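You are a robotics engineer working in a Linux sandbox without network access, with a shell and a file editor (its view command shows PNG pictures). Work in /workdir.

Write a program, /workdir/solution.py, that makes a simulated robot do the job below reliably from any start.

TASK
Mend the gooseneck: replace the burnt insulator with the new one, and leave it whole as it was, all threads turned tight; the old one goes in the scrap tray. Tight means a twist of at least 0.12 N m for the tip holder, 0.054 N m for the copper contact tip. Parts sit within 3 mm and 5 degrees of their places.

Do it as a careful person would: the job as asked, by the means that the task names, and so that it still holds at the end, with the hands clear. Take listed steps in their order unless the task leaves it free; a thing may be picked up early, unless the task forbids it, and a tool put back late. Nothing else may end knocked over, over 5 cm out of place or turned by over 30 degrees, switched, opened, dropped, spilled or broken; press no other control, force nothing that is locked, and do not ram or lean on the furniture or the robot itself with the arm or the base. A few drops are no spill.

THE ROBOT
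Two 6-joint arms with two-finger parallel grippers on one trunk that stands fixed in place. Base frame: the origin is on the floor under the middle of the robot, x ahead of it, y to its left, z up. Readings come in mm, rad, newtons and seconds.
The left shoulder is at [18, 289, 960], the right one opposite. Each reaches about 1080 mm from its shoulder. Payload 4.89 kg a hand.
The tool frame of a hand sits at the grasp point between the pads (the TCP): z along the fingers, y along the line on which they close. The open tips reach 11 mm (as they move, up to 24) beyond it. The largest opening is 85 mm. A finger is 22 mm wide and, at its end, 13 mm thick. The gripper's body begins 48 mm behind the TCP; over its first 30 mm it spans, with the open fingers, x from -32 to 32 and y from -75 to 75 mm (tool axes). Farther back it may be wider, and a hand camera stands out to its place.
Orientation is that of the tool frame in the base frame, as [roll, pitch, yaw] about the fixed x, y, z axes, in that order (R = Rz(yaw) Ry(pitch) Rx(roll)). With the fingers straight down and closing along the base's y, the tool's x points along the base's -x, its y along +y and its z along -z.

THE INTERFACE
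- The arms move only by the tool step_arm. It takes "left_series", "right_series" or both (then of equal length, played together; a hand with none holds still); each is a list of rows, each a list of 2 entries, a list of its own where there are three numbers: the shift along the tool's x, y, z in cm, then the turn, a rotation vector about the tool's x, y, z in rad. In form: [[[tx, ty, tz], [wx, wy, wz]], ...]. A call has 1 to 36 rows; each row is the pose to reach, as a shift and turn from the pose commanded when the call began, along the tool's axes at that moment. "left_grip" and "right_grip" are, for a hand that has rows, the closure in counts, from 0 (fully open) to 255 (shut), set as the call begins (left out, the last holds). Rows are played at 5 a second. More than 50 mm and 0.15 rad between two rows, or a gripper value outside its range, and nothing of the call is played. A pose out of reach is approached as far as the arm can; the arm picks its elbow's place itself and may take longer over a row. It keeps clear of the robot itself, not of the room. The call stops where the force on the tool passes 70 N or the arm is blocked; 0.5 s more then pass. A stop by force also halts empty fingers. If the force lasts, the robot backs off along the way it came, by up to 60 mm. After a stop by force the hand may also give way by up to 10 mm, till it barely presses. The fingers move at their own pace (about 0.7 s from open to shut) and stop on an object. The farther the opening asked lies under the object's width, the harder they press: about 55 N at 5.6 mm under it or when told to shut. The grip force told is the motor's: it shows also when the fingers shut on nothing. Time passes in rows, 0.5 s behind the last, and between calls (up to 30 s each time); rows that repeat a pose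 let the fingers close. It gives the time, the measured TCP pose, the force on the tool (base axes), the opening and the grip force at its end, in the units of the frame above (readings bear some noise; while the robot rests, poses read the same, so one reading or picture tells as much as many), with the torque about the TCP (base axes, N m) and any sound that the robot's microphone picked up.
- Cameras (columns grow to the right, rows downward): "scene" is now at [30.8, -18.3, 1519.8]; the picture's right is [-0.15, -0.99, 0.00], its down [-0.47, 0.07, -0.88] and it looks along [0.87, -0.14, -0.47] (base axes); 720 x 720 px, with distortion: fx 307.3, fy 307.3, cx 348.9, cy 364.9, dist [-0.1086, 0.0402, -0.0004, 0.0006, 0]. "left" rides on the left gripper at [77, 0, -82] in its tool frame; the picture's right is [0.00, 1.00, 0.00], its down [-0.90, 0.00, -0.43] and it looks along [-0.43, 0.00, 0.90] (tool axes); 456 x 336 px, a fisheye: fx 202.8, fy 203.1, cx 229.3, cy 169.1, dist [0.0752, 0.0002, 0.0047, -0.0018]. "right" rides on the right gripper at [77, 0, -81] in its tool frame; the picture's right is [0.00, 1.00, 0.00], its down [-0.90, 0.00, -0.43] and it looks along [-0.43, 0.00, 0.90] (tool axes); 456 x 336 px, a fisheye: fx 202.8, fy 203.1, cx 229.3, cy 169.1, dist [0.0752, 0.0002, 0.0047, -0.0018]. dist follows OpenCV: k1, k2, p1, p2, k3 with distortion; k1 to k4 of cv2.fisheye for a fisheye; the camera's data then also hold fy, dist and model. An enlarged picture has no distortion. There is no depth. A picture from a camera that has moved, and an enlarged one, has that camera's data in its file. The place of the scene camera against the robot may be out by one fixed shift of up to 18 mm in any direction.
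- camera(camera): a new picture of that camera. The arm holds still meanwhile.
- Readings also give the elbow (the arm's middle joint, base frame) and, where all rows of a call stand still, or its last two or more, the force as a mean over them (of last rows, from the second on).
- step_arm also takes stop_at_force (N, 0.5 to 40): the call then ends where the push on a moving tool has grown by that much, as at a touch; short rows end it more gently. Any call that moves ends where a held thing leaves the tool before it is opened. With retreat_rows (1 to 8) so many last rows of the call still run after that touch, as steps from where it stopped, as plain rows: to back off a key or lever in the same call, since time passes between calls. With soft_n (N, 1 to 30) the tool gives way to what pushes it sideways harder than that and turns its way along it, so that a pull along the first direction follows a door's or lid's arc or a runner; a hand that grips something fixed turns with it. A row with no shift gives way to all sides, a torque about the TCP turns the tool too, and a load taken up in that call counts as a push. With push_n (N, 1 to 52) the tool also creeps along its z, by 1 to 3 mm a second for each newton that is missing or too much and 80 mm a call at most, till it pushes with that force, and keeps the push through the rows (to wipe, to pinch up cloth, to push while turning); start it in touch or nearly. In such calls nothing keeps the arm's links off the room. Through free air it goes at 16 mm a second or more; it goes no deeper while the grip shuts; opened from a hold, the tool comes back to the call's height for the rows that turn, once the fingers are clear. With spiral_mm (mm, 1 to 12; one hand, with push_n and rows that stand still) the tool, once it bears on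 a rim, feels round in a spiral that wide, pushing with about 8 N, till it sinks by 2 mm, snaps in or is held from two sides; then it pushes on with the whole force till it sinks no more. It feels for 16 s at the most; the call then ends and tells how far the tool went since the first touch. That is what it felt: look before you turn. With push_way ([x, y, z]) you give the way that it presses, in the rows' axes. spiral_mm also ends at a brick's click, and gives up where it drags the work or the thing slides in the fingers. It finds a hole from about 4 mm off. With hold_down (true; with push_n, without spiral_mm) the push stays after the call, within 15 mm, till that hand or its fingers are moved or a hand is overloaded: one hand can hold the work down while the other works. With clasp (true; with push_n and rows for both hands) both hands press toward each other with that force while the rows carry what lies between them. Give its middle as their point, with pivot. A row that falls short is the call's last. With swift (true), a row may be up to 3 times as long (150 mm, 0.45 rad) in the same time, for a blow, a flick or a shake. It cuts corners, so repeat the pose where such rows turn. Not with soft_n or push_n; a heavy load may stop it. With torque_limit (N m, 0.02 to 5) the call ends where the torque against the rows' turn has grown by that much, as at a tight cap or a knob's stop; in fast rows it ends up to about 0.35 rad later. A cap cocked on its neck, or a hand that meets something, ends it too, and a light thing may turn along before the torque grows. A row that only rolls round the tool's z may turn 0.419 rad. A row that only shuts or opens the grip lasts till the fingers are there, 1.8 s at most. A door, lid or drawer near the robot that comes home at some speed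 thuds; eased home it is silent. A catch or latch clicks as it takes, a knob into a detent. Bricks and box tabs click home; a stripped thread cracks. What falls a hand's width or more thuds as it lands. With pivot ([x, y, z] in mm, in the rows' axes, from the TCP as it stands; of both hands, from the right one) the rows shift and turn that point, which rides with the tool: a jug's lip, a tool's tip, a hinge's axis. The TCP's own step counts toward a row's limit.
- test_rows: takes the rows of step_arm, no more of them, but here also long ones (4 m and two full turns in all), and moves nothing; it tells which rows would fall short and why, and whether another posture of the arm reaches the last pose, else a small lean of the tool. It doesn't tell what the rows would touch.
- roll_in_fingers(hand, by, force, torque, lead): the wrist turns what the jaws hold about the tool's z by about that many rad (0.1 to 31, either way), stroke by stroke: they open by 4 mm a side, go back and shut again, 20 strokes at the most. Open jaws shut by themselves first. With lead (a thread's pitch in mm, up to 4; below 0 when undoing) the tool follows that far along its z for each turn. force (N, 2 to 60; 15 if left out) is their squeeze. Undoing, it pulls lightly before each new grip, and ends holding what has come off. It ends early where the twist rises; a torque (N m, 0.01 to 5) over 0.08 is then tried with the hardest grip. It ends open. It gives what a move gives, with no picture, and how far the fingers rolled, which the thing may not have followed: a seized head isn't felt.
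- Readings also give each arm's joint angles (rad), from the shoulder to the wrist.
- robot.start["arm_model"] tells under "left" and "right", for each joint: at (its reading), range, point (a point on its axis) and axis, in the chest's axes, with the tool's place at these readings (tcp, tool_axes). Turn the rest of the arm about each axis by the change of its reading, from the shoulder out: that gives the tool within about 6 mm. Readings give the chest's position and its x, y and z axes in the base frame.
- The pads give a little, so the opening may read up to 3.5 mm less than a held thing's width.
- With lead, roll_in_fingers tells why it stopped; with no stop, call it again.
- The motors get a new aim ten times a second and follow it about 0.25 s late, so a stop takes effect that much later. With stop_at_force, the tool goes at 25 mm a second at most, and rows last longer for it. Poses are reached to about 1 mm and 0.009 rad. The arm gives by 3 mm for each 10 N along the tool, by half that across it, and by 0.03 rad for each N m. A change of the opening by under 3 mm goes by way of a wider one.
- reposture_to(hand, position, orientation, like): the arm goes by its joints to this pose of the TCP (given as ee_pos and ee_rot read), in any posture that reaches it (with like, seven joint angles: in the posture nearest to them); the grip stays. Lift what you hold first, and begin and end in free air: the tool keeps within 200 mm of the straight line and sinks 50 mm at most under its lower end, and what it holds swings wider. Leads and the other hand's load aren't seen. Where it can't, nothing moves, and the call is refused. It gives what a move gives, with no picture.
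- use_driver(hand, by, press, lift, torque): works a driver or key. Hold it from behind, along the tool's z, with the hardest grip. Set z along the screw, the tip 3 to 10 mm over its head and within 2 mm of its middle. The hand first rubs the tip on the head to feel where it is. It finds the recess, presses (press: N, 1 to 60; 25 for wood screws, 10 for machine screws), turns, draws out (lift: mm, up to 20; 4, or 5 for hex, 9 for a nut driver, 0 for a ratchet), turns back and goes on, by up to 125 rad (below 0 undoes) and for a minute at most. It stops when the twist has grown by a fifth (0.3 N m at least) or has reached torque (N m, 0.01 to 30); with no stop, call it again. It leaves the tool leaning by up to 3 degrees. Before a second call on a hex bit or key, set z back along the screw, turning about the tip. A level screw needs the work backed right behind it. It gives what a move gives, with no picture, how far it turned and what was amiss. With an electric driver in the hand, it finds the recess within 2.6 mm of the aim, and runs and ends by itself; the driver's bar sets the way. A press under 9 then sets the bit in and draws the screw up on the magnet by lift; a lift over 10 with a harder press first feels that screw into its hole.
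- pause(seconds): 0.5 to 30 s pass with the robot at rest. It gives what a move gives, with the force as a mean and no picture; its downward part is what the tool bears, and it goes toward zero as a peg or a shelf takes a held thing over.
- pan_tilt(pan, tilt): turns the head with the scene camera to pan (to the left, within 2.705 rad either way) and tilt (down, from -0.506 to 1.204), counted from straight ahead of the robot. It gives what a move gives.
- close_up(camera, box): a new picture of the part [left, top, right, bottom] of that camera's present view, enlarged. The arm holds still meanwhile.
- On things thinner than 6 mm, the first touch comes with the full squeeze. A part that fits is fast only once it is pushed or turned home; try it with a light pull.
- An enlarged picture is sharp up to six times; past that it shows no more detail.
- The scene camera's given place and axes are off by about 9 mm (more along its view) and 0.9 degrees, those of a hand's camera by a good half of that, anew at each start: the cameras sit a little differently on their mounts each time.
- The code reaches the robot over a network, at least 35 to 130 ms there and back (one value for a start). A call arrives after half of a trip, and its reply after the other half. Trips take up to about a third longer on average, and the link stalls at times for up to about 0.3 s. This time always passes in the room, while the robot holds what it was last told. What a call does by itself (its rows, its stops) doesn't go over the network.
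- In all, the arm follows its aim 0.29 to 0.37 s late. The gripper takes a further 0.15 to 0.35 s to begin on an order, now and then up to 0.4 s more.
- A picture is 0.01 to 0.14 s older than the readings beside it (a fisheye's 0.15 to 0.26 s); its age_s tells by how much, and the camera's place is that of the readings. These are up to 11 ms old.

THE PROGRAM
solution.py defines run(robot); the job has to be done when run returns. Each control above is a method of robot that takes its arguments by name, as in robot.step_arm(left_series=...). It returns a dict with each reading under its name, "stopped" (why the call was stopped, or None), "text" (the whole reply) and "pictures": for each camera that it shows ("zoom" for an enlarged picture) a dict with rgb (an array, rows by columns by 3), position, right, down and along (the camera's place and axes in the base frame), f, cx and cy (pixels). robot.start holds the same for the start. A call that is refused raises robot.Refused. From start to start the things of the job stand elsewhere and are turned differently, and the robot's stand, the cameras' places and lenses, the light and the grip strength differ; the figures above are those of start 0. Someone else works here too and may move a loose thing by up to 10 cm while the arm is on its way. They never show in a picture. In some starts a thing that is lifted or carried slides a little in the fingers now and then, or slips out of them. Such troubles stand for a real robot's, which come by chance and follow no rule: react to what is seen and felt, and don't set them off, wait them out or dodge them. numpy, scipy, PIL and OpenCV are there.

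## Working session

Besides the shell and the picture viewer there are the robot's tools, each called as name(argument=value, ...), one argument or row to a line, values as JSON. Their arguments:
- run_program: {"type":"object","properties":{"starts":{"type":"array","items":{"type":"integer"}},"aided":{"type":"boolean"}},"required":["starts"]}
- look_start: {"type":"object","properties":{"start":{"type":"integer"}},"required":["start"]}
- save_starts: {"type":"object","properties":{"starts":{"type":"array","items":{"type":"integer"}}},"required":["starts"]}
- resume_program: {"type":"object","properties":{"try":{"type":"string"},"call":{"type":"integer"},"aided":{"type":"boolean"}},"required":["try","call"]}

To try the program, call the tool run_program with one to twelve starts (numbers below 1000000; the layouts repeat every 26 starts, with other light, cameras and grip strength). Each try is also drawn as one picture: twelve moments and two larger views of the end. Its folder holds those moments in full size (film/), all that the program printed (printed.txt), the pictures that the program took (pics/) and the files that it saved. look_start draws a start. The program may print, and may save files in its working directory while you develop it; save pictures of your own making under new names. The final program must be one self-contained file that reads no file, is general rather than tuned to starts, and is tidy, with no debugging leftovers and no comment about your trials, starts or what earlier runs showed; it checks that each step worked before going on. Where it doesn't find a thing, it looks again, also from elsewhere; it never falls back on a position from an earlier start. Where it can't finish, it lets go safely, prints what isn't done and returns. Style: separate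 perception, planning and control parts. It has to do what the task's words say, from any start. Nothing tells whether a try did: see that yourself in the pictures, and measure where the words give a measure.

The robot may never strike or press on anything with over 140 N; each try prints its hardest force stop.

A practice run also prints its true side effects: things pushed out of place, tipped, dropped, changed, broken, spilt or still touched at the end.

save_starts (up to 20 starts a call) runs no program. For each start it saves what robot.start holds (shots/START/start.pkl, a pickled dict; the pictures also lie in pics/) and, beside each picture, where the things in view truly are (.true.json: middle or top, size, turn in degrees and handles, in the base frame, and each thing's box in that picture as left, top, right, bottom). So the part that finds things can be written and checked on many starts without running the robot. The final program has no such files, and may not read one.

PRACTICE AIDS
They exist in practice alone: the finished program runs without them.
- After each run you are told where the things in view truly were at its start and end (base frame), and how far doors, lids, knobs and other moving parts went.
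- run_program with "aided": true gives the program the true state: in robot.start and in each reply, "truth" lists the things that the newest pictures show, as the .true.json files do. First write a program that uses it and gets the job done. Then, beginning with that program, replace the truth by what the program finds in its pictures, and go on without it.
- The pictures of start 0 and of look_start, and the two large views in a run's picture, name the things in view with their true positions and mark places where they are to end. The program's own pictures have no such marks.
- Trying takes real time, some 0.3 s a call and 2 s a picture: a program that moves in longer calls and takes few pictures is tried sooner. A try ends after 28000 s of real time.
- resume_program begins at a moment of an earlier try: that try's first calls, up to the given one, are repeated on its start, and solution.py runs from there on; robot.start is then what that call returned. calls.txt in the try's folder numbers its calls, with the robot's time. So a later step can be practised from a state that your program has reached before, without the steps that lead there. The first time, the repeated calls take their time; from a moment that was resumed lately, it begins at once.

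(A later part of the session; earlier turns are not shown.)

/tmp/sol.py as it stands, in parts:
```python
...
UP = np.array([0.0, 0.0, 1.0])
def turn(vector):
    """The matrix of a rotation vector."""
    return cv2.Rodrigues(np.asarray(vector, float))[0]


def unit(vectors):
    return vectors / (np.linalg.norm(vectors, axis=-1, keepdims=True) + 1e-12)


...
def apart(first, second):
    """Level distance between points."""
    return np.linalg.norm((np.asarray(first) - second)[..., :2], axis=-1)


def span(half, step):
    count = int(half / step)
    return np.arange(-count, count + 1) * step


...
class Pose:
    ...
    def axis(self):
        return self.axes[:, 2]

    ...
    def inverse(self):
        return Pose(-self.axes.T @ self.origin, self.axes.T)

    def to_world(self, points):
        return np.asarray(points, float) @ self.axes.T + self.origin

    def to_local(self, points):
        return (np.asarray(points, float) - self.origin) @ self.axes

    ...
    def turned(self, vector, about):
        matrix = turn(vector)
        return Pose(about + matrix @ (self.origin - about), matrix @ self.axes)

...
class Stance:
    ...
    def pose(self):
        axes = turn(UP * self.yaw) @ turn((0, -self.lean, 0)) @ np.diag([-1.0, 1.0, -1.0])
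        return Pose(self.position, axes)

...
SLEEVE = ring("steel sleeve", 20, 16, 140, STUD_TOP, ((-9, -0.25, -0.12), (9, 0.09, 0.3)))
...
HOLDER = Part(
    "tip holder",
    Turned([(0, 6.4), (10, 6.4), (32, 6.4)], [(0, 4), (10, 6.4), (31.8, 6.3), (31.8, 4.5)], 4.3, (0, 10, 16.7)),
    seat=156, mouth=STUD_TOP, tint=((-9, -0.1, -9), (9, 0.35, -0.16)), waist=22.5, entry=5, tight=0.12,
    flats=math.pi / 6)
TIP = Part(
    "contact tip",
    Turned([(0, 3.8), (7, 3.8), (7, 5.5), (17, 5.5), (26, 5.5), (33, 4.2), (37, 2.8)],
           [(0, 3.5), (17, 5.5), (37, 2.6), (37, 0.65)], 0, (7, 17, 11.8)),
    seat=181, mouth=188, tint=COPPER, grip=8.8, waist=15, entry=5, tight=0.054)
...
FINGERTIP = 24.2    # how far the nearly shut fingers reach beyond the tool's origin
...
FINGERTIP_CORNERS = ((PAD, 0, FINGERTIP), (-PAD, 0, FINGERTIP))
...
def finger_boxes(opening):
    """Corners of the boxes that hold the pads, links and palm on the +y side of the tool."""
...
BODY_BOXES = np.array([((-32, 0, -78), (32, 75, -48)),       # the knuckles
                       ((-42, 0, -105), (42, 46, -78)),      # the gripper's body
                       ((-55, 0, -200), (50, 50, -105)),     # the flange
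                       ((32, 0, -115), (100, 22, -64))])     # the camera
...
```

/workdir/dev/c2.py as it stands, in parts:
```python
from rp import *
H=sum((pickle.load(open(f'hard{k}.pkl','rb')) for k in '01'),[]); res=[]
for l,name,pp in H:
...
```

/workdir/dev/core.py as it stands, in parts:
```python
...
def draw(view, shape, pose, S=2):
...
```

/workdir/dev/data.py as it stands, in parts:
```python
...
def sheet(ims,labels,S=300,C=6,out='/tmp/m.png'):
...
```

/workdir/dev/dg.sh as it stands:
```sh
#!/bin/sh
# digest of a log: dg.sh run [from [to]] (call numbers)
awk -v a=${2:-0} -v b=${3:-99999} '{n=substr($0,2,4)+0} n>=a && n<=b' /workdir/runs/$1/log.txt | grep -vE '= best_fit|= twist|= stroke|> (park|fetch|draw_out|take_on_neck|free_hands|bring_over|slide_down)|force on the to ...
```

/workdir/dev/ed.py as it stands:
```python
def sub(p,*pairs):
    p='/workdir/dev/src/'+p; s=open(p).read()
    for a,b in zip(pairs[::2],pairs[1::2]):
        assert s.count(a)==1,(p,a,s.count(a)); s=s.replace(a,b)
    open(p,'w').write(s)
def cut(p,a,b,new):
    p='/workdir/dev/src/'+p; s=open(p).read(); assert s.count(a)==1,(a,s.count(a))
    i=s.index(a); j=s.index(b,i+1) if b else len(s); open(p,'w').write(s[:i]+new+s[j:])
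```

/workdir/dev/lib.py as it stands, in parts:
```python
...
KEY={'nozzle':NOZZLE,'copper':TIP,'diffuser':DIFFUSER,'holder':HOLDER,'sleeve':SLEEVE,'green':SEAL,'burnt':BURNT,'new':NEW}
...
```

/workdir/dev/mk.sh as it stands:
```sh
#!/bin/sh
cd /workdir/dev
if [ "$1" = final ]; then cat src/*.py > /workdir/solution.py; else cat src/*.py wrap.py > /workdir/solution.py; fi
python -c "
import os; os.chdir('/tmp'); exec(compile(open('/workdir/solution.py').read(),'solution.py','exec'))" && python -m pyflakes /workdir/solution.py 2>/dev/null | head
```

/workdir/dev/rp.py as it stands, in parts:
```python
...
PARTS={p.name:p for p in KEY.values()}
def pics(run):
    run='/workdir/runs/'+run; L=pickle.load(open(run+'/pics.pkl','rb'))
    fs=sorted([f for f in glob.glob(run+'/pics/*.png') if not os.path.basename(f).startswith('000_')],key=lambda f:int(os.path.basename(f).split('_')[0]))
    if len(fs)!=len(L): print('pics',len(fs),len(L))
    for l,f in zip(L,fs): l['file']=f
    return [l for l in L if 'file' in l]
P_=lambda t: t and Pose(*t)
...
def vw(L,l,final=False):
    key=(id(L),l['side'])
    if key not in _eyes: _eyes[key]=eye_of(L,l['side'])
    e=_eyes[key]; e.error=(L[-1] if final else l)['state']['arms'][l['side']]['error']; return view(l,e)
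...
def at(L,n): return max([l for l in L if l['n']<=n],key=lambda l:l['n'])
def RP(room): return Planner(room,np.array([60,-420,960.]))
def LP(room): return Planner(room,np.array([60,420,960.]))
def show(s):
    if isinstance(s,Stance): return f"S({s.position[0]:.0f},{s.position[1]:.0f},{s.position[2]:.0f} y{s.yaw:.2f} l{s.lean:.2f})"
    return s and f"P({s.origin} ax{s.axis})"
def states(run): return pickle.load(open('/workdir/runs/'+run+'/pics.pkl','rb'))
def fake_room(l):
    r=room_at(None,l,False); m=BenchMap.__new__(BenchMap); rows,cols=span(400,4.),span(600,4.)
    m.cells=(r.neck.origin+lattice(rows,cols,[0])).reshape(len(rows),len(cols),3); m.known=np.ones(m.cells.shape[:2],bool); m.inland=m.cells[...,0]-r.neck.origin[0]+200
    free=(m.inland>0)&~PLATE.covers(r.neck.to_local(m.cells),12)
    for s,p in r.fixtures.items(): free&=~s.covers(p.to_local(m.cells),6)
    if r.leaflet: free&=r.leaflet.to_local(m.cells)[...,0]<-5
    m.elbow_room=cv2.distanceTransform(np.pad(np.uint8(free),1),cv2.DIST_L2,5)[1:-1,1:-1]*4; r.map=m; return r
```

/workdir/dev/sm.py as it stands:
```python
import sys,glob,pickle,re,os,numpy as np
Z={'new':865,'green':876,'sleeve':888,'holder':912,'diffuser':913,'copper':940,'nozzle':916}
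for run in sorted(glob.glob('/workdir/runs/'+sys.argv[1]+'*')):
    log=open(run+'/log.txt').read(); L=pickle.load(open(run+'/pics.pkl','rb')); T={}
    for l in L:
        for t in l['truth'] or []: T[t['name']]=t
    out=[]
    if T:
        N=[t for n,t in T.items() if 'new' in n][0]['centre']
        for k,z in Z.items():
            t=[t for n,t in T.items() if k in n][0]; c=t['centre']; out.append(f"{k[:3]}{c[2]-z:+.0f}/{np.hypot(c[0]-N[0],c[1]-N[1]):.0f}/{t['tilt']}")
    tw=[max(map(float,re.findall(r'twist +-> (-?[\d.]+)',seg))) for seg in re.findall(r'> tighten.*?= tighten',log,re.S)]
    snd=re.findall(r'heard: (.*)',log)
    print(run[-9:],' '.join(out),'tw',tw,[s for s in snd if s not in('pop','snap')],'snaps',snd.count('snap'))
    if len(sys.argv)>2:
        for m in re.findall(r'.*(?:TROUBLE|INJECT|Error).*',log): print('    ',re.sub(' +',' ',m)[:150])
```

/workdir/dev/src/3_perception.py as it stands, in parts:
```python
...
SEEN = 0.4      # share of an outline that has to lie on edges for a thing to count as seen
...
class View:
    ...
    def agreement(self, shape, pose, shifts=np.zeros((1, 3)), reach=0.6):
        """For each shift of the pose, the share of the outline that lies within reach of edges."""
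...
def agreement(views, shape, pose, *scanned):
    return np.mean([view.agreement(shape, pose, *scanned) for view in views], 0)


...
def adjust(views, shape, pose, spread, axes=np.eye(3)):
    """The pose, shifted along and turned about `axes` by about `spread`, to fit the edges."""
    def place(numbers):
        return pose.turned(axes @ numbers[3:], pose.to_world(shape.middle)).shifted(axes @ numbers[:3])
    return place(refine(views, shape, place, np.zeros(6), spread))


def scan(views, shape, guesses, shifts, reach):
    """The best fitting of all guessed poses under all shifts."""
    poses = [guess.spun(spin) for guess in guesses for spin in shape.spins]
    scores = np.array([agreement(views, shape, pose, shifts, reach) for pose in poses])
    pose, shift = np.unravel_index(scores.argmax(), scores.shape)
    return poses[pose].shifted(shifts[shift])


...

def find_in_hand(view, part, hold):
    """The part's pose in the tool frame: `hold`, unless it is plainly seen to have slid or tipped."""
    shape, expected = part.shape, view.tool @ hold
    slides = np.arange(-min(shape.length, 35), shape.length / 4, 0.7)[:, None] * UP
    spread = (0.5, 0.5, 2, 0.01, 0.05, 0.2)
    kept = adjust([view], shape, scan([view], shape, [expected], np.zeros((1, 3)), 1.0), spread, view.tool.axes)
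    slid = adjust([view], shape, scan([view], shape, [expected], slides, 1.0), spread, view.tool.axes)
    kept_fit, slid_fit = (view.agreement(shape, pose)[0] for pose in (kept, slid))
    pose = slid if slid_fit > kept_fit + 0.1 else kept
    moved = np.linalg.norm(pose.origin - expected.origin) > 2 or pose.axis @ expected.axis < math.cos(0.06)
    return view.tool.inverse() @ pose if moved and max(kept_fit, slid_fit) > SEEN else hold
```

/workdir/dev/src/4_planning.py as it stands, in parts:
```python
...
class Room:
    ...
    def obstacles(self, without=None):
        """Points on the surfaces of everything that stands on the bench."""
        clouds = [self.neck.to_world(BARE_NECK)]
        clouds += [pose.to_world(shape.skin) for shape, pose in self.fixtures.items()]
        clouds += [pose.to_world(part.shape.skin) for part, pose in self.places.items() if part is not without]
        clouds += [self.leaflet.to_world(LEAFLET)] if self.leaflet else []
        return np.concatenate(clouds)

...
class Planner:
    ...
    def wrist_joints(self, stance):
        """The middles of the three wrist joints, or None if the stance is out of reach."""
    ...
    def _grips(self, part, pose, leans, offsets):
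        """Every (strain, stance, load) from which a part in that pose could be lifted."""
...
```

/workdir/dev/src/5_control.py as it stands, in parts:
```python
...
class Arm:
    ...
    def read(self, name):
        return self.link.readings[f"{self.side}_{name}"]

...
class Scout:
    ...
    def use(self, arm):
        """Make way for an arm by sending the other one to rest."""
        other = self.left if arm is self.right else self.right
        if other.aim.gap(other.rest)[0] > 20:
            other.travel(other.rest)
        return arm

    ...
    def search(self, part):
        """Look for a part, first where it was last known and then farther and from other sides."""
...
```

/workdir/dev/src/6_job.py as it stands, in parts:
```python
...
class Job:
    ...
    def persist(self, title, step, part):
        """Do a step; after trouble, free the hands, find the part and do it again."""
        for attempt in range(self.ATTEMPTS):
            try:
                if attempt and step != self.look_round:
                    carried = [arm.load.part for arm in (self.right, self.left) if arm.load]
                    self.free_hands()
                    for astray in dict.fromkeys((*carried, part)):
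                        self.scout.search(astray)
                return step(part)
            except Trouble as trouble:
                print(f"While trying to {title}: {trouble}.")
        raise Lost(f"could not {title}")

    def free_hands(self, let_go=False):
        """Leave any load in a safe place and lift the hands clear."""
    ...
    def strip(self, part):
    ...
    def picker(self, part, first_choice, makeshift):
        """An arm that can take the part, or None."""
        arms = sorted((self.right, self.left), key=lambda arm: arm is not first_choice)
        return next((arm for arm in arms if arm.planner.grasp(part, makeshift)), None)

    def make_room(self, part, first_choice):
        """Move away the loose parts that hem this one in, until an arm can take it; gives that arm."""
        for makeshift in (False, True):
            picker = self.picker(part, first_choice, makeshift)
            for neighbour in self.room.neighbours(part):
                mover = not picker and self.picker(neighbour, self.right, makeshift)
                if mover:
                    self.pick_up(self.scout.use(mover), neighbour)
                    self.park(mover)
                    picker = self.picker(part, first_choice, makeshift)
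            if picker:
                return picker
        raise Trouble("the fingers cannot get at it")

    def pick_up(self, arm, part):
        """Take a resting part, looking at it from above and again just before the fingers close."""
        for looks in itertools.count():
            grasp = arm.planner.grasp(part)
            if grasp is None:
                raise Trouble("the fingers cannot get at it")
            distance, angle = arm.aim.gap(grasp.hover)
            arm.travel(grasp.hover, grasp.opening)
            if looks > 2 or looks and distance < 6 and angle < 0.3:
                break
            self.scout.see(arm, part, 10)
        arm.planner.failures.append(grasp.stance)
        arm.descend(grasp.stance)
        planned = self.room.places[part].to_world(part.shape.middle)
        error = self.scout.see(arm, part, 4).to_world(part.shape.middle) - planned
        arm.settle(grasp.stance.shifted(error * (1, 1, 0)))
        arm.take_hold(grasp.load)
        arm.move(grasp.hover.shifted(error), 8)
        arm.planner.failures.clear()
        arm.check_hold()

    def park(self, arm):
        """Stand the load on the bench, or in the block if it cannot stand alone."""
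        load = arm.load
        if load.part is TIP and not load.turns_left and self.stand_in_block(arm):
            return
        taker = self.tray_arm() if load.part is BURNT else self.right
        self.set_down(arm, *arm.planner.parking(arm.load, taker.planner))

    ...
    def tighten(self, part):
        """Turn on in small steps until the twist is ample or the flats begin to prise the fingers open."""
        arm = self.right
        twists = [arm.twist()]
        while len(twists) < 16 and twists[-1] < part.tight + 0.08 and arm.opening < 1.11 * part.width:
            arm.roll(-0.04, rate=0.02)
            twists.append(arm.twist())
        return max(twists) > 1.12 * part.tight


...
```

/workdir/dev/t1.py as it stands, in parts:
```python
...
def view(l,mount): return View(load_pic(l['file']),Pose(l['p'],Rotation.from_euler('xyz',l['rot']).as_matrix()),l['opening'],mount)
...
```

```bash
cd /workdir/dev; python - <<'E'
import glob,re
n=0
for run in sorted(glob.glob('/workdir/runs/01[5-7]*')+glob.glob('/workdir/runs/02*')):
    ls=open(run+'/log.txt').read().split('\n'); n+=1
    for i,l in enumerate(ls):
        if 'TROUBLE it slipped' in l and not any('INJECT' in x for x in ls[i-4:i]):
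            th=[x for x in ls[:i] if 'take_hold' in x][-1]; step=[x for x in ls[:i] if re.search(r'\] > ',x)][-1]
            res=next((x for x in ls[i:] if '= search' in x),'')
            print(run[-11:],step[16:].strip(),'|',re.search(r'\| (\w+)',l).group(1),re.findall(r'S\((.*?) ',l)[-1],'|',re.findall(r'true=.*tilt=\d+',res))
print(n)
E
./dg.sh 022_start49 395 470 | cut -c1-190
```

```text
/015_start9 strip steel sleeve | move 789.8,-40.7,936.9 | ['true=[790.0, -40.0, 888.0] tilt=0']
017_start14 fit green ring | move 748.4,-136.6,818.6 | ['true=[763.0, -155.0, 752.0] tilt=0']
017_start21 strip tip holder | move 839.1,-190.7,960.1 | ['true=[840.0, -190.0, 917.0] tilt=0']
020_start29 strip gas diffuser | move 788.3,-179.2,847.5 | ['true=[784.0, -158.0, 747.0] tilt=0']
021_start33 strip green ring | move 752.6,51.4,774.6 | ['true=[720.0, 61.0, 744.0] tilt=180']
021_start47 strip tip holder | move 840.0,-189.8,972.6 | ['true=[775.0, -251.0, 748.0] tilt=95']
022_start26 strip gas nozzle | move 853.7,-34.6,846.4 | ['true=[906.0, -12.0, 753.0] tilt=90']
022_start26 fit green ring | move 825.3,-68.3,886.8 | ['true=[770.0, 13.0, 750.0] tilt=90']
022_start52 fit green ring | move 780.3,-7.4,838.9 | ['true=[799.0, 48.0, 744.0] tilt=0']
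022_start55 strip steel sleeve | move 814.2,27.7,826.3 | ['true=[780.0, -12.0, 748.0] tilt=180']
60
[ 396 717.0] = check_hold L(steel sleeve P(-0.0,-0.0,25.6 y1.56 t180) ) open=19.1 err=[-0.1 -0.1 -0.6] true=[752.0, -237.0, 794.0] tilt=180 
[ 399 721.5] = check_hold L(steel sleeve P(-0.0,-0.0,25.6 y1.56 t180) ) open=19.1 err=[-0.1 0.1 1.9] true=[799.0, -108.0, 922.0] tilt=180 
[ 403 726.1] = check_hold L(steel sleeve P(-0.0,-0.0,25.6 y1.56 t180) ) open=19.1 err=[-0.1 0.3 1.3] true=[842.0, -92.0, 921.0] tilt=180 
[ 409 738.2] = slide_down -> True over=1.6 xy=[-0.9 0.1] 
[ 413 742.2] = see_on_neck steel sleeve -> True (P(840.5,-90.8,877.5 y-1.57 t0) 0.758) err=[-0.1 0.3 -0.3] true=[840.0, -91.0, 888.0] tilt=180 
[ 413 742.2] > fit tip holder
[ 413 742.2] > pick_up right tip holder
[ 418 749.8] = see right tip holder 10 -> P(727.1,-91.8,739.7 y1.36 t0) fit=0.85 err=[ 0.1 -0.8 -0.3] true=[727.0, -91.0, 756.0] tilt=0 
[ 422 755.1] = see right tip holder 4 -> P(727.2,-91.4,739.7 y1.31 t0) fit=0.85 err=[ 0.2 -0.4 -0.3] true=[727.0, -91.0, 756.0] tilt=0 
[ 425 758.8] = take_hold L(tip holder P(-0.0,-0.0,25.6 y2.06 t180) ) open=16.8 gf=40.5 at P(727.3,-91.1,765.5 y-2.86 t180) 
[ 428 762.0] = check_hold L(tip holder P(-0.3,-0.2,31.9 y2.05 t179) ) open=16.8 err=[ 0.1 -0.5 -0.2] true=[728.0, -92.0, 795.0] tilt=2 
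[ 432 770.8] = check_hold L(tip holder P(-0.3,-0.2,31.9 y2.05 t179) ) open=16.8 err=[ 0.2 0.8 -0. ] true=[799.0, -109.0, 932.0] tilt=2 
[ 436 775.5] = check_hold L(tip holder P(-0.3,-0.2,31.9 y2.05 t179) ) open=16.8 err=[-0.2 0.4 -0.5] true=[841.0, -91.0, 931.0] tilt=2 
[ 445 808.7] = check_hold L(tip holder P(-0.2,-0.2,34.1 y2.13 t179) ) open=13.0 err=[ 0.7 0.6 -0.5] true=[840.0, -91.0, 928.0] tilt=0 
[ 445 808.7] = slide_down -> False over=10.9 xy=[0.8 0.4] 
[ 445 808.7] TROUBLE it does not slide down | fit tip holder S(840.5,-90.7,945.6 y3.04 l-0.01) open 13.0 40.8 F [-0.5, 0.7, -1.1]
[ 447 811.9] > set_down right [727.9 -90.7 739.7] 0.277
[ 452 822.5] = check_hold L(tip holder P(-0.2,-0.2,34.1 y2.13 t179) ) open=13.0 err=[ 0. -0.1 -0.2] true=[728.0, -90.0, 802.0] tilt=0 
[ 455 828.1] = touch_down S(728.0,-90.5,773.8 y0.28 l-0.01) 13.913 -> True dz=0.2 
[ 459 832.5] = see right tip holder 6 -> P(727.3,-91.2,739.7 y1.31 t0) fit=0.83 err=[-0.7 -0.2 -0.3] true=[728.0, -91.0, 756.0] tilt=0 
[ 459 832.5] > search tip holder
[ 463 837.8] best_fit 1 19 (P(727.3,-91.1,739.7 y0.28 t0) 0.73) err=[-0.7 -0.1 -0.3] true=[728.0, -91.0, 756.0] tilt=0
[ 470 852.4] best_fit 2 74 (P(727.7,-91.1,739.1 y0.25 t0) 0.692) err=[-0.3 -0.1 -0.9] true=[728.0, -91.0, 756.0] tilt=0
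[ 470 852.4] = weakest_side Turned P(727.7,-91.1,739.1 y0.25 t0) -> 0.585 
[ 470 852.4] = weakest_side Turned P(727.7,-91.1,739.1 y0.25 t0) -> 0.654 
[ 470 852.4] = _confirm right tip holder [727.3 -91.1 755.7] -> True cpu15
[ 470 852.4] = search P(727.7,-91.1,739.1 y0.25 t0) err=[-0.3 -0.1 -0.9] true=[728.0, -91.0, 756.0] tilt=0 cpu20
[ 470 852.4] > fit tip holder
[ 470 852.4] > pick_up right tip holder
```

```bash
cd /workdir/dev; ./dg.sh 022_start49 478 545 | grep -v weakest | cut -c1-190; cat > c3.py <<'E'
from rp import *
L=pics('022_start49'); ims=[];lab=[]
for l in L[-9:]:
    v=vw(L,l); p=P_(l['state']['places'].get('tip holder'))
    ims.append(draw(v,HOLDER.shape,p) if p else draw(v)); lab.append(f"{l['n']} {l['tag'][:20]}")
sheet(ims,lab,300,5)
E
python c3.py
```

```text
[ 478 877.7] = see right tip holder 4 -> P(727.8,-91.0,739.1 y0.25 t0) fit=0.87 err=[-0.2 -0. -0.9] true=[728.0, -91.0, 756.0] tilt=0 
[ 479 879.4] = take_hold L(tip holder P(-0.0,-0.0,26.0 y-3.12 t180) ) open=16.7 gf=40.9 at P(728.1,-90.7,764.6 y-2.87 t180) 
[ 482 882.5] = check_hold L(tip holder P(-0.0,-0.0,26.0 y-3.12 t180) ) open=16.7 err=[3.8 1.1 7.9] true=[724.0, -93.0, 792.0] tilt=17 
[ 484 887.7] INJECT drop tip holder P(761.4,-98.2,877.3 y1.55 t0)
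[ 485 890.8] SOUND heard: thud
[ 485 890.8] TROUBLE it slipped out of the fingers | move S(798.4,-108.2,942.2 y3.04 l-0.00) 20 S(798.4,-108.2,942.2 y3.04 l-0.00) open 20.3 0.0 F [-0.9, 0.6, -0.8]
[ 488 895.4] > search tip holder
[ 498 915.3] = see_on_neck tip holder -> False (P(840.6,-90.0,896.0 y-0.96 t2) 0.141) cpu5
[ 502 923.2] best_fit 1 4 (P(768.6,-193.1,751.8 y-2.49 t99) 0.492) err=[ 0.3 -0.2 1.3] true=[763.0, -178.0, 748.0] tilt=96
[ 510 939.0] best_fit 2 69 (P(768.9,-193.1,749.1 y-2.49 t97) 0.663) err=[-0.5 -0.5 -0.9] true=[763.0, -178.0, 748.0] tilt=96
[ 510 939.0] = _confirm right tip holder [ 763.3 -178.2 749.3] -> True cpu12
[ 510 939.0] = search P(768.9,-193.1,749.1 y-2.49 t97) err=[-0.5 -0.5 -0.9] true=[763.0, -178.0, 748.0] tilt=96 cpu22
[ 510 939.0] > fit tip holder
[ 510 939.0] > pick_up right gas diffuser
[ 514 957.3] TROUBLE it is not where it was | see right gas diffuser 10 S(748.6,-160.2,811.6 y-0.61 l0.14) open 38.6 0.1 F [-0.2, -0.2, -0.2]
[ 516 960.0] > search tip holder
[ 520 964.9] best_fit 1 8 (P(768.9,-192.9,749.2 y-2.76 t90) 0.461) err=[-0.2 -0.1 1.3] true=[763.0, -178.0, 748.0] tilt=96
[ 527 979.2] best_fit 2 80 (P(768.8,-193.1,749.3 y-2.49 t97) 0.657) err=[-0.5 -0.6 -0.6] true=[763.0, -178.0, 748.0] tilt=96
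[ 527 979.2] = _confirm right tip holder [ 762.8 -178.1 749.3] -> True cpu12
[ 527 979.2] = search P(768.8,-193.1,749.3 y-2.49 t97) err=[-0.5 -0.6 -0.6] true=[763.0, -178.0, 748.0] tilt=96 cpu17
[ 527 979.2] > fit tip holder
[ 527 979.2] > pick_up right gas diffuser
[ 531 997.6] TROUBLE it is not where it was | see right gas diffuser 10 S(748.6,-160.2,811.6 y-0.61 l0.14) open 38.4 0.1 F [0.3, -0.4, 0.5]
[ 533 1000.4] > search tip holder
[ 537 1005.3] best_fit 1 7 (P(765.4,-194.4,750.0 y-2.68 t93) 0.546) err=[-4.2 -1.9 1.3] true=[763.0, -178.0, 748.0] tilt=96
[ 544 1020.5] best_fit 2 73 (P(768.9,-193.2,749.3 y-2.49 t97) 0.669) err=[-0.5 -0.6 -0.6] true=[763.0, -178.0, 748.0] tilt=96
[ 544 1020.5] = _confirm right tip holder [ 758.8 -179.9 749.3] -> True cpu12
[ 544 1020.5] = search P(768.9,-193.2,749.3 y-2.49 t97) err=[-0.5 -0.6 -0.6] true=[763.0, -178.0, 748.0] tilt=96 cpu18
[ 544 1020.5] > fit tip holder
[ 544 1020.5] > pick_up right gas diffuser
```

View /tmp/m.png

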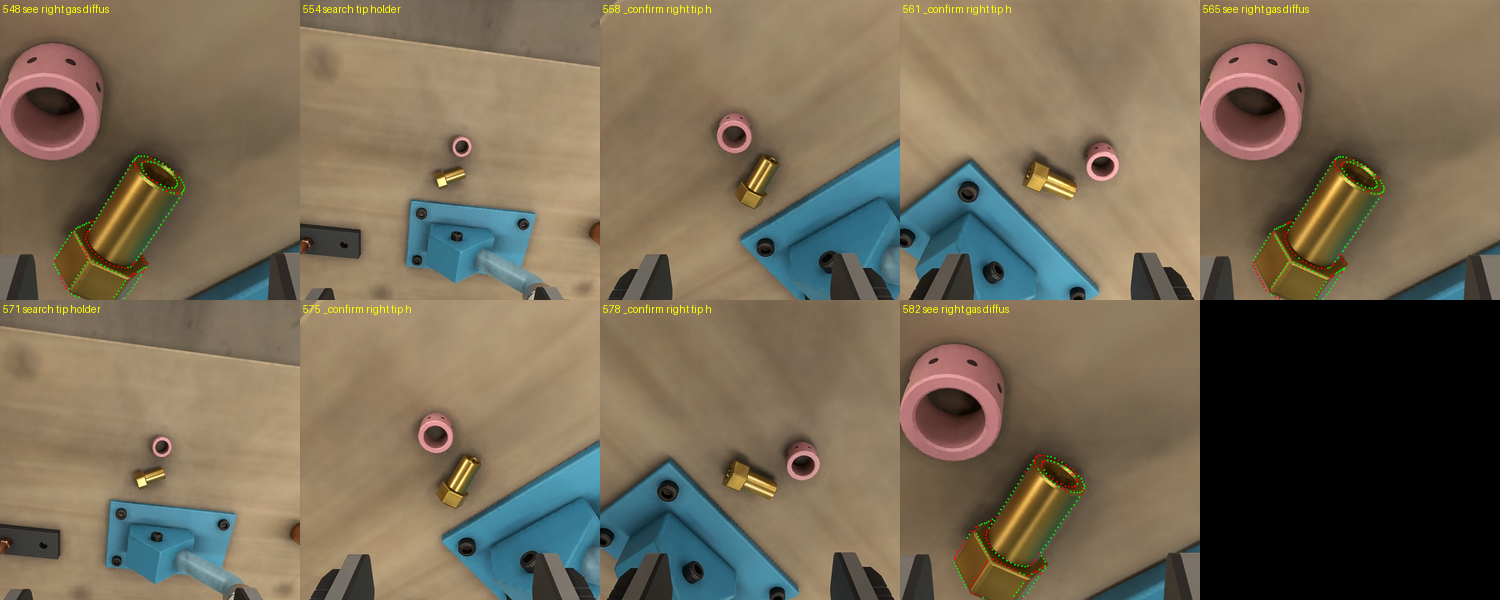

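```bash
cd /workdir/dev; cat > c3.py <<'E'
from rp import *
ims=[];lab=[]
for run,key,part in (('022_start26','sleeve',SLEEVE),('022_start54','copper',TIP)):
    L=pics(run); log=open(f'/workdir/runs/{run}/log.txt').read(); n0=int(re.findall(r'\[ *(\d+) .*INJECT',log)[-1]); c=0
    for l in L:
        t=[t for t in l['truth'] or [] if key in t['name']]
        if l['n']>n0 and t and c<5 and 'search' in l['tag']+' ' or l['n']>n0 and t and c<5 and 'confirm' in l['tag']:
            v=vw(L,l); ims.append(draw(v,cloud=np.array([t[0]['centre']]),S=2)); lab.append(f"{l['n']} {l['tag'][:20]}"); c+=1
L=pics('022_start49')
for n in (428,482):
    l=at(L,n); ims.append(draw(vw(L,l))); lab.append(str(n))
sheet(ims,lab,300,5)
E
python c3.py; ./dg.sh 022_start54 0 9999 | grep -A12 'INJECT drop contact' | grep -v weakest | cut -c1-170 | tail -8;  grep -E 'search|confirm' /workdir/runs/022_start54/log.txt | tail -42 | cut -c1-110 | sed 's/  */ /g' | head -12
```

```text
[ 620 1105.2] best_fit 1 13 (P(891.7,0.5,747.4 y-1.57 t93) 0.354) err=[86.2 47.3 -7.5] true=[787.0, -46.0, 754.0] tilt=94
[ 631 1127.0] best_fit 2 0 (None 0.) 
[ 631 1127.0] = _confirm right contact tip [873.2 1.3 746.5] -> False cpu16
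[ 635 1147.6] best_fit 1 11 (P(806.7,-2.8,750.0 y0.02 t101) 0.363) err=[13. 26.4 -7.5] true=[787.0, -46.0, 754.0] tilt=94
[ 646 1174.4] best_fit 2 0 (None 0.) 
[ 646 1174.4] = _confirm right contact tip [800. -19.6 746.5] -> False cpu15
[ 652 1197.9] best_fit 1 2 (P(785.1,-45.4,747.7 y-0.03 t0) 0.46) err=[-1.9 0.6 12.2] true=[787.0, -46.0, 754.0] tilt=94
[ 661 1214.1] best_fit 2 10 (P(805.2,-41.4,754.0 y1.01 t92) 0.564) err=[ 0.2 0.5 -0.6] true=[787.0, -46.0, 754.0] tilt=94
[ 60 121.9] > search new insulator
[ 72 146.7] = _confirm right new insulator [ 759.4 -379.4 746.7] -> True cpu7
[ 72 146.7] = search -> None P(759.6,-379.7,739.5 y0.00 t0) err=[ 0.6 0.3 -0.5] true=[759.0, -380.0, 747.0
[ 357 662.5] > search steel sleeve
[ 378 696.0] = _confirm right steel sleeve [705.3 -48.2 747.7] -> True cpu7
[ 378 696.0] = search -> None P(705.2,-48.3,739.8 y0.00 t0) err=[ 0.2 0.7 -0.2] true=[705.0, -49.0, 748.0] 
[ 415 756.5] > search tip holder
[ 426 776.6] = _confirm right tip holder [656.8 -96.4 755.7] -> True cpu15
[ 426 776.6] = search -> None P(657.2,-96.1,739.0 y0.12 t0) err=[ 0.2 -0.1 -1. ] true=[657.0, -96.0, 756.0] 
[ 606 1077.8] > search contact tip
[ 631 1127.0] = _confirm right contact tip [873.2 1.3 746.5] -> False cpu16
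[ 646 1174.4] = _confirm right contact tip [800. -19.6 746.5] -> False cpu15
```

View /tmp/m.png

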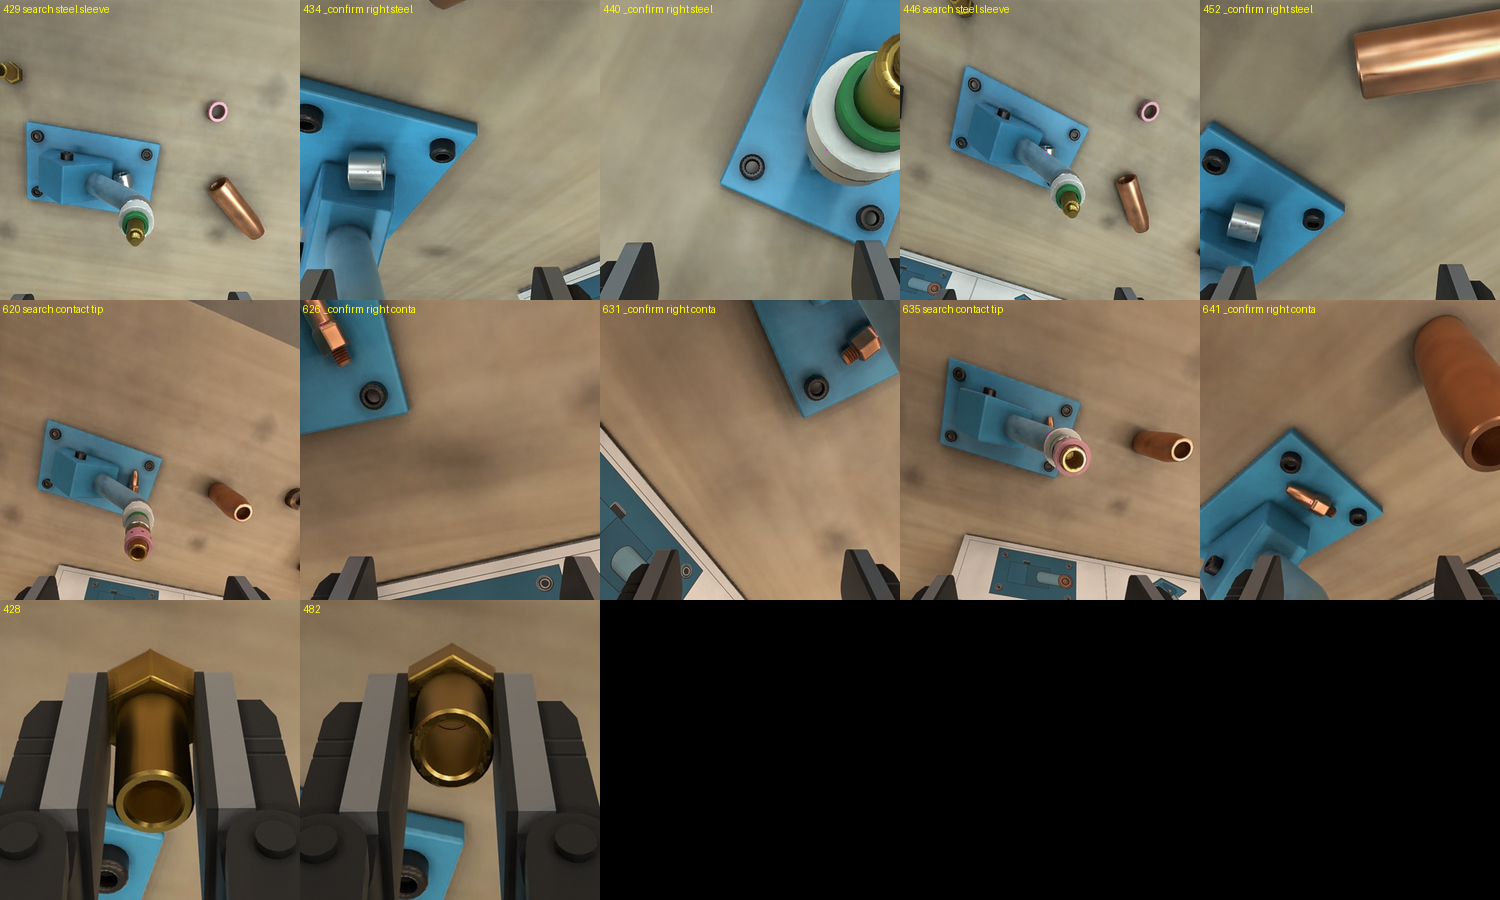

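```bash
cd /workdir/dev; python - <<'E'
from ed import *
sub('6_job.py','''                    carried = [arm.load.part for arm in (self.right, self.left) if arm.load]
                    self.free_hands()
                    for astray in dict.fromkeys((*carried, part)):
                        self.scout.search(astray)
''','''                    self.free_hands()
                    self.scout.search(part)
''','''                mover = not picker and self.picker(neighbour, self.right, makeshift)
                if mover:
                    self.pick_up(self.scout.use(mover), neighbour)
                    self.park(mover)
                    picker''','''                if not picker and self.picker(neighbour, self.right, makeshift):
                    self.persist(f"move the {neighbour.name} aside", self.move_aside, neighbour)
                    picker''','''    def pick_up(self''','''    def move_aside(self, part):
        arm = self.picker(part, self.right, makeshift=False) or self.picker(part, self.right, makeshift=True)
        if arm:
            self.pick_up(self.scout.use(arm), part)
            self.park(arm)

    def pick_up(self''','twists[-1] < part.tight + 0.08','twists[-1] < 2.3 * part.tight')
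E
cat > c4.py <<'E'
from rp import *
H=sum((pickle.load(open(f'hard{k}.pkl','rb')) for k in '01'),[])
L=states('022_start54'); l=[l for l in L if 'contact tip' in l['state']['places']][-1]; o=np.array([805.2,-41.4,754.]); z=unit(np.array([787,-46,753.5])-o); x=unit(np.cross((0.1,0.2,1),z))
H.insert(0,(L[-1],'contact tip',(o,np.c_[x,np.cross(z,x),z])))
names=['pad','link','link2','palm','knuck','body','flange','cam']
def why(P,stance,opening,cloud):
    joints,tool,bench=P.wrist_joints(stance),stance.pose,P.room.neck.origin[2]
    if joints is None: return -99,'reach'
    boxes=np.concatenate([finger_boxes(opening),BODY_BOXES]); padding=np.array([2.5,3]+[6]*6)
    local=tool.to_local(cloud); local[:,1]=abs(local[:,1]); local=local[:,None]
    out=np.maximum(boxes[:,0]-local,local-boxes[:,1]); d=np.where(out.max(2)<0,out.max(2),np.linalg.norm(np.maximum(0,out),axis=2)).min(0)
    low=tool.origin[2]+(boxes*tool.axes[2]).min(1).sum(1)-bench
    c=list(zip(d,names))+[(x,n+'-bench') for x,n in zip(low[1:],names[1:])]+[(np.linalg.norm(cloud[::3,None]-joints,axis=2).min()-62,'wrist'),(joints[:,2].min()-62-bench,'wrist-bench')]
    return min(c)
for l,name,pp in H:
    room=fake_room(l); part=PARTS[name]; pose=room.places[part]=P_(pp); mid=pose.to_world(part.shape.middle); loc=room.neck.to_local(mid)
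    if loc[1]>50: continue
    cloud=room.obstacles(part); best=[]
    for P in (RP(room),LP(room)):
        r=[]
        for strain,st,ld in P._grips(part,pose,np.arange(-19,11)*0.07,span(14,3.5)):
            cl=cloud[(cloud[:,2]>st.pose.to_world(FINGERTIP_CORNERS)[:,2].min()-0.7)&(apart(cloud,mid)<260)]
            r.append((*why(P,st,ld.width+7,cl),round(st.yaw,1),round(st.lean,2),round(ld.bite,1)))
        r.sort(reverse=True); best.append(f'{r[0][0]:.0f} {r[0][1:]}' if r else None)
    print(name[-8:].ljust(8),loc.round(),*best,flush=True)
E
timeout 550 python c4.py | sed 's/np.float64//g'
```

```text
tact tip [ 6. -3. 14.] -6 ('link2', (0.2), (0.7), (2.3)) -3 ('link', (-2.9), (-1.05), (3.0))
s nozzle [-15.  -2.  21.] -11 ('link2', (0.9), (0.35), (6.1)) 12 ('flange', (-2.2), (0.21), (5.9))
p holder [14.  1. 18.] -7 ('link', (0.2), (0.56), (2.5)) -3 ('link', (-3.0), (-1.05), (3.4))
l sleeve [23. 37. 16.] -8 ('link', (2.5), (0.07), (3.7)) -8 ('cam', (1.9), (-0.77), (4.3))
diffuser [ 31. -27.  18.] 5 ('knuck', (-0.8), (0.56), (2.8)) 5 ('knuck', (-0.8), (0.56), (2.8))
nsulator [11. -2. 22.] 1 ('cam', (-1.1), (0.63), (4.0)) 1 ('cam', (-1.1), (0.63), (4.0))
tact tip [-37. -15.   7.] -1 ('pad', (0.3), (0.7), (4.0)) -0 ('pad', (-2.8), (-1.05), (4.0))
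nsulator [-11.  -6.  22.] -4 ('knuck', (-0.4), (0.35), (6.2)) -4 ('knuck', (-0.4), (0.35), (6.2))
tact tip [ 19. -19.  15.] -0 ('pad', (-2.2), (0.7), (3.5)) -1 ('pad', (-0.6), (0.49), (2.0))
tact tip [-37.  -7.   7.] -1 ('cam', (-0.9), (0.14), (4.7)) -1 ('cam', (-0.9), (0.14), (4.7))
tact tip [ 26. -52.   7.] 1 ('pad', (0.1), (0.14), (3.1)) 1 ('pad', (0.1), (0.14), (3.1))
een ring [-11.  12.  12.] 4 ('knuck', (-2.7), (0.49), (3.7)) 2 ('knuck', (-1.1), (0.56), (3.5))
l sleeve [-16. -69.  10.] -0 ('pad', (1.3), (-0.63), (6.2)) -0 ('pad', (1.3), (-0.63), (6.2))
p holder [ 69. -41.  18.] 2 ('pad', (2.8), (-0.28), (2.9)) -1 ('pad', (-3.5), (-0.42), (2.2))
s nozzle [-41. -14.  14.] 9 ('pad', (3.1), (-0.98), (5.9)) 9 ('pad', (-3.2), (-0.98), (5.9))
een ring [ 22. -15.  12.] -1 ('cam', (2.1), (-0.98), (3.8)) -1 ('knuck', (1.9), (-1.05), (4.1))
l sleeve [23. 13. 16.] -0 ('pad', (2.6), (-1.05), (2.0)) 5 ('knuck', (-2.0), (0.7), (2.7))
p holder [25.  3. 18.] 7 ('knuck', (-2.0), (0.7), (4.6)) -8 ('link', (-0.5), (0.7), (3.3))
p holder [-5.  3. 18.] -7 ('flange', (-1.2), (0.21), (2.6)) -7 ('flange', (-1.2), (0.21), (2.6))
p holder [24. 21. 18.] -10 ('cam', (-1.3), (0.7), (3.3)) -10 ('cam', (-1.3), (0.7), (3.3))
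l sleeve [62. 38. 18.] -2 ('pad', (-0.9), (-0.7), (2.3)) -9 ('link2', (2.3), (0.0), (5.0))
een ring [24.  8. 12.] -3 ('pad', (2.4), (-1.19), (4.1)) -5 ('knuck', (-2.0), (0.7), (3.4))
tact tip [17. 22. 15.] -5 ('cam', (-1.0), (0.7), (4.0)) -5 ('cam', (-1.0), (0.7), (4.0))
s nozzle [-10.  43.  21.] 12 ('link2', (2.4), (0.21), (3.1)) -0 ('link', (2.4), (-0.91), (8.7))
tact tip [ 3. 15. 15.] 1 ('body', (-1.6), (0.63), (3.7)) 1 ('body', (-1.6), (0.63), (3.7))
```

```bash
cd /workdir/dev; cat > c5.py <<'E'
from rp import *
old=find_in_hand
def new(view, part, hold):
    shape, expected, spread = part.shape, view.tool @ hold, (0.5, 0.5, 2, 0.01, 0.05, 0.2)
    slides = np.arange(-min(shape.length, 35), shape.length / 4, 0.7)[:, None] * UP
    def settled(tilt, shifts):
        vector = tilt * view.tool.axes[:, 1]
        guess = expected.turned(vector, view.tool.to_world(UP * (FINGERTIP - 2)))
        pose = adjust([view], shape, scan([view], shape, [guess], shifts @ turn(vector).T, 1.0), spread, view.tool.axes)
        return pose, view.agreement(shape, pose)[0]
    pose, fit = settled(0.0, np.zeros((1, 3)))
    for tilts in ([0.0], (-0.12, 0.12, -0.24, 0.24, -0.36, 0.36)):
        if fit < 0.6 or tilts==[0.0]:
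            other, other_fit = max((settled(tilt, slides) for tilt in tilts), key=lambda found: found[1])
            if other_fit > fit + 0.1: pose, fit = other, other_fit
    moved = np.linalg.norm(pose.origin - expected.origin) > 2 or pose.axis @ expected.axis < math.cos(0.06)
    return (view.tool.inverse() @ pose if moved and fit > SEEN else hold), fit
n=0;t0=time.time()
for run in sorted(glob.glob('/workdir/runs/022*'))[int(sys.argv[1])::2]:
    r=run.split('/')[-1]; L=pics(r)
    for l in L:
        if not l['tag'].startswith('check_hold'): continue
        name,h,sq=l['state']['arms'][l['side']]['load']; part=PARTS[name]; key=[k for k,x in KEY.items() if x is part][0]; t=[t for t in l['truth'] or [] if key in t['name']]
        if not t: continue
        v=vw(L,l); h=P_(h); a=old(v,part,h); b,fit=new(v,part,h); n+=1
        e=[((v.tool@x).to_world(part.shape.middle)-t[0]['centre']).round(1) for x in (a,b)]; tl=[round(math.degrees(math.acos(np.clip((v.tool@x).axis[2],-1,1)))) for x in(a,b)]
        if max(map(np.linalg.norm,e))>3 or np.linalg.norm(a.origin-b.origin)>1: print(r[-2:],l['n'],name,*e,tl,t[0]['tilt'],round(fit,2),flush=True)
print(n,time.time()-t0)
E
export OMP_NUM_THREADS=1; (timeout 560 python c5.py 0 > /tmp/o0 2>&1 &) ; timeout 560 python c5.py 1 >/tmp/o1 2>&1; sleep 15; cat /tmp/o0 /tmp/o1
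```

```text
53 826 burnt insulator [-1.2 -0.6 -2.8] [-1.2 -0.6 -2.8] [4, 4] 6 0.88
49 482 tip holder [3.8 1.1 7.9] [ 3.3  1.  -3.1] [0, 21] 17 0.69
180 70.01848983764648
```

```bash
sleep 5; cat /tmp/o0; cd /workdir/dev; python - <<'E'
from rp import *
exec(open('c5.py').read().split('n=0;')[0])
L=pics('022_start49'); l=at(L,482); v=vw(L,l); name,h,sq=l['state']['arms']['right']['load']; b,fit=new(v,HOLDER,P_(h)); print(show(b),show(P_(h)))
c,fit=new(v,HOLDER,b); print(show(c),fit)
cv2.imwrite('/tmp/m.png',draw(v,HOLDER.shape,v.tool@b)[...,::-1])
E
```

```text
53 826 burnt insulator [-1.2 -0.6 -2.8] [-1.2 -0.6 -2.8] [4, 4] 6 0.88
239 92.81113362312317
P([-5.23 -0.04 35.89] ax[ 0.36  0.01 -0.93]) P([-0.   -0.   25.97] ax[ 0.  0. -1.])
P([-5.23 -0.04 35.89] ax[ 0.36  0.01 -0.93]) 0.6951006480974027
```

```bash
cd /workdir/dev; python - <<'E'
from ed import *
cut('3_perception.py','def find_in_hand',None,'''def find_in_hand(view, part, hold):
    """The part's pose in the tool frame: `hold`, unless it is plainly seen to have slid or tipped."""
    shape, tool, expected = part.shape, view.tool, view.tool @ hold
    slides = np.arange(-min(shape.length, 35), shape.length / 4, 0.7)[:, None] * UP

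    def fitted(tilt, shifts):
        guess = expected.turned(tilt * tool.axes[:, 1], tool.to_world(UP * (FINGERTIP - 2)))
        found = scan([view], shape, [guess], shifts @ turn(tilt * tool.axes[:, 1]).T, 1.0)
        found = adjust([view], shape, found, (0.5, 0.5, 2, 0.01, 0.05, 0.2), tool.axes)
        return found, view.agreement(shape, found)[0]

    pose, fit = fitted(0.0, np.zeros((1, 3)))
    for tilts in ([0.0], span(0.37, 0.12)):
        other, other_fit = max((fitted(tilt, slides) for tilt in tilts), key=lambda found: found[1])
        if other_fit > fit + 0.1:
            pose, fit = other, other_fit
        if fit > 1.5 * SEEN:
            break
    moved = np.linalg.norm(pose.origin - expected.origin) > 2 or pose.axis @ expected.axis < math.cos(0.06)
    return tool.inverse() @ pose if moved and fit > SEEN else hold


''')
E
./mk.sh; python sm.py 022; cd /workdir/runs; for r in 022*; do grep -h -E 'find_neck|_calibrate' $r/log.txt | sed -E 's/.*find_neck.*-> (.*)/N \1/; s/.*(fit=[0-9.]+).*/\1/' | tr '\n' ' '; echo; done | cut -c1-150; for r in 022*; do grep -c '= _confirm.*False' $r/log.txt; done | tr '\n' ' '
```

```text
2_start17 new+0/0/0 gre+0/0/0 sle+0/0/0 hol+0/0/0 dif+0/0/0 cop+0/0/0 noz+0/1/2 tw [0.226, 0.24] [] snaps 1
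2_start26 new+0/0/0 gre+0/1/0 sle-130/16/90 hol-156/169/0 dif-166/114/0 cop-182/210/0 noz-163/129/90 tw [] ['thud'] snaps 0
2_start37 new+0/0/0 gre+0/1/0 sle+0/1/0 hol+0/0/0 dif+0/1/0 cop+0/0/0 noz+0/1/1 tw [0.294, 0.176] ['thud'] snaps 1
2_start49 new+0/0/0 gre+0/1/0 sle+0/1/180 hol-164/117/96 dif-166/137/0 cop-177/252/0 noz-132/112/0 tw [] ['thud', 'thud'] snaps 0
2_start50 new+0/0/0 gre+0/0/0 sle+0/1/0 hol+0/1/0 dif+0/0/0 cop-934/489/90 noz-132/113/0 tw [0.214] ['thud', 'thud', 'thud, thud, thud'] snaps 0
2_start52 new+0/0/0 gre+0/1/0 sle+0/1/0 hol+0/0/0 dif+0/0/0 cop+0/0/0 noz+0/1/1 tw [0.21, 0.198] [] snaps 1
2_start53 new+0/0/0 gre+0/0/0 sle+0/0/0 hol+0/0/0 dif+0/1/0 cop+0/0/0 noz+0/1/0 tw [0.214, 0.16] ['thud', 'thud'] snaps 1
2_start54 new+0/0/0 gre+0/0/0 sle+0/0/0 hol+0/0/0 dif+0/0/0 cop-186/7/94 noz-132/112/0 tw [0.226] ['thud'] snaps 0
2_start55 new+0/0/0 gre+0/1/0 sle+0/1/180 hol+0/0/0 dif+0/1/0 cop+0/0/0 noz+0/1/1 tw [0.224, 0.178] [] snaps 1
2_start56 new+0/0/0 gre+0/0/0 sle+0/1/0 hol+0/0/0 dif+0/0/0 cop+0/0/0 noz+0/0/1 tw [0.218, 0.234] ['thud', 'thud'] snaps 1
2_start57 new+0/0/0 gre+0/0/0 sle+0/0/0 hol+0/0/0 dif+0/0/0 cop+0/0/0 noz+0/1/0 tw [0.208, 0.208] [] snaps 1
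2_start58 new-118/0/0 gre-866/276/90 sle-140/230/0 hol-156/145/0 dif-166/70/0 cop-170/211/0 noz-132/152/0 tw [] ['thud, thud, thud'] snaps 0
N P(849.6,-36.5,723.6 y-1.57 t0)  cpu10 fit=0.70 fit=0.70 fit=0.63 
N P(899.6,-143.6,739.8 y-1.56 t0)  cpu10 fit=0.72 fit=0.70 fit=0.69 
N P(843.8,-193.8,735.6 y-1.57 t0)  cpu9 fit=0.70 fit=0.69 fit=0.67 
N P(842.9,-90.9,737.3 y-1.56 t0)  cpu10 fit=0.70 fit=0.69 fit=0.65 
N P(791.5,-38.3,739.1 y-1.58 t0)  cpu8 fit=0.72 fit=0.69 fit=0.69 
N P(890.9,-143.2,740.5 y-1.57 t0)  cpu10 fit=0.67 fit=0.66 fit=0.70 
N P(794.0,-191.8,736.1 y-1.57 t0)  cpu10 fit=0.70 fit=0.67 fit=0.72 
N P(792.7,-32.1,737.6 y-1.57 t0)  cpu10 fit=0.72 fit=0.71 fit=0.70 
N P(891.7,-137.7,733.4 y-1.57 t0)  cpu8 fit=0.69 fit=0.69 fit=0.66 
N P(785.8,-95.3,738.0 y-1.58 t0)  cpu8 fit=0.64 fit=0.63 fit=0.64 
N P(847.6,-138.8,730.2 y-1.58 t0)  cpu8 fit=0.69 fit=0.67 fit=0.68 
N P(889.8,-192.1,736.4 y-1.57 t0)  cpu9 fit=0.70 fit=0.68 fit=0.65 
0 58 1 0 6 0 1 18 0 0 0 0 
```

```bash
cd /workdir/dev; cat > c3.py <<'E'
from rp import *
ims=[];lab=[]
L=pics('022_start56')
for l in L:
    if l['tag'].startswith('see_on_neck') or (l['tag'].startswith(('see ','_confirm')) and 'diff' in l['tag']): ims.append(draw(vw(L,l))); lab.append(f"{l['n']} {l['tag'][:28]}")
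print(len(ims)); sheet(ims[:21],lab,220,7)
E
python c3.py
```

```text
25
```

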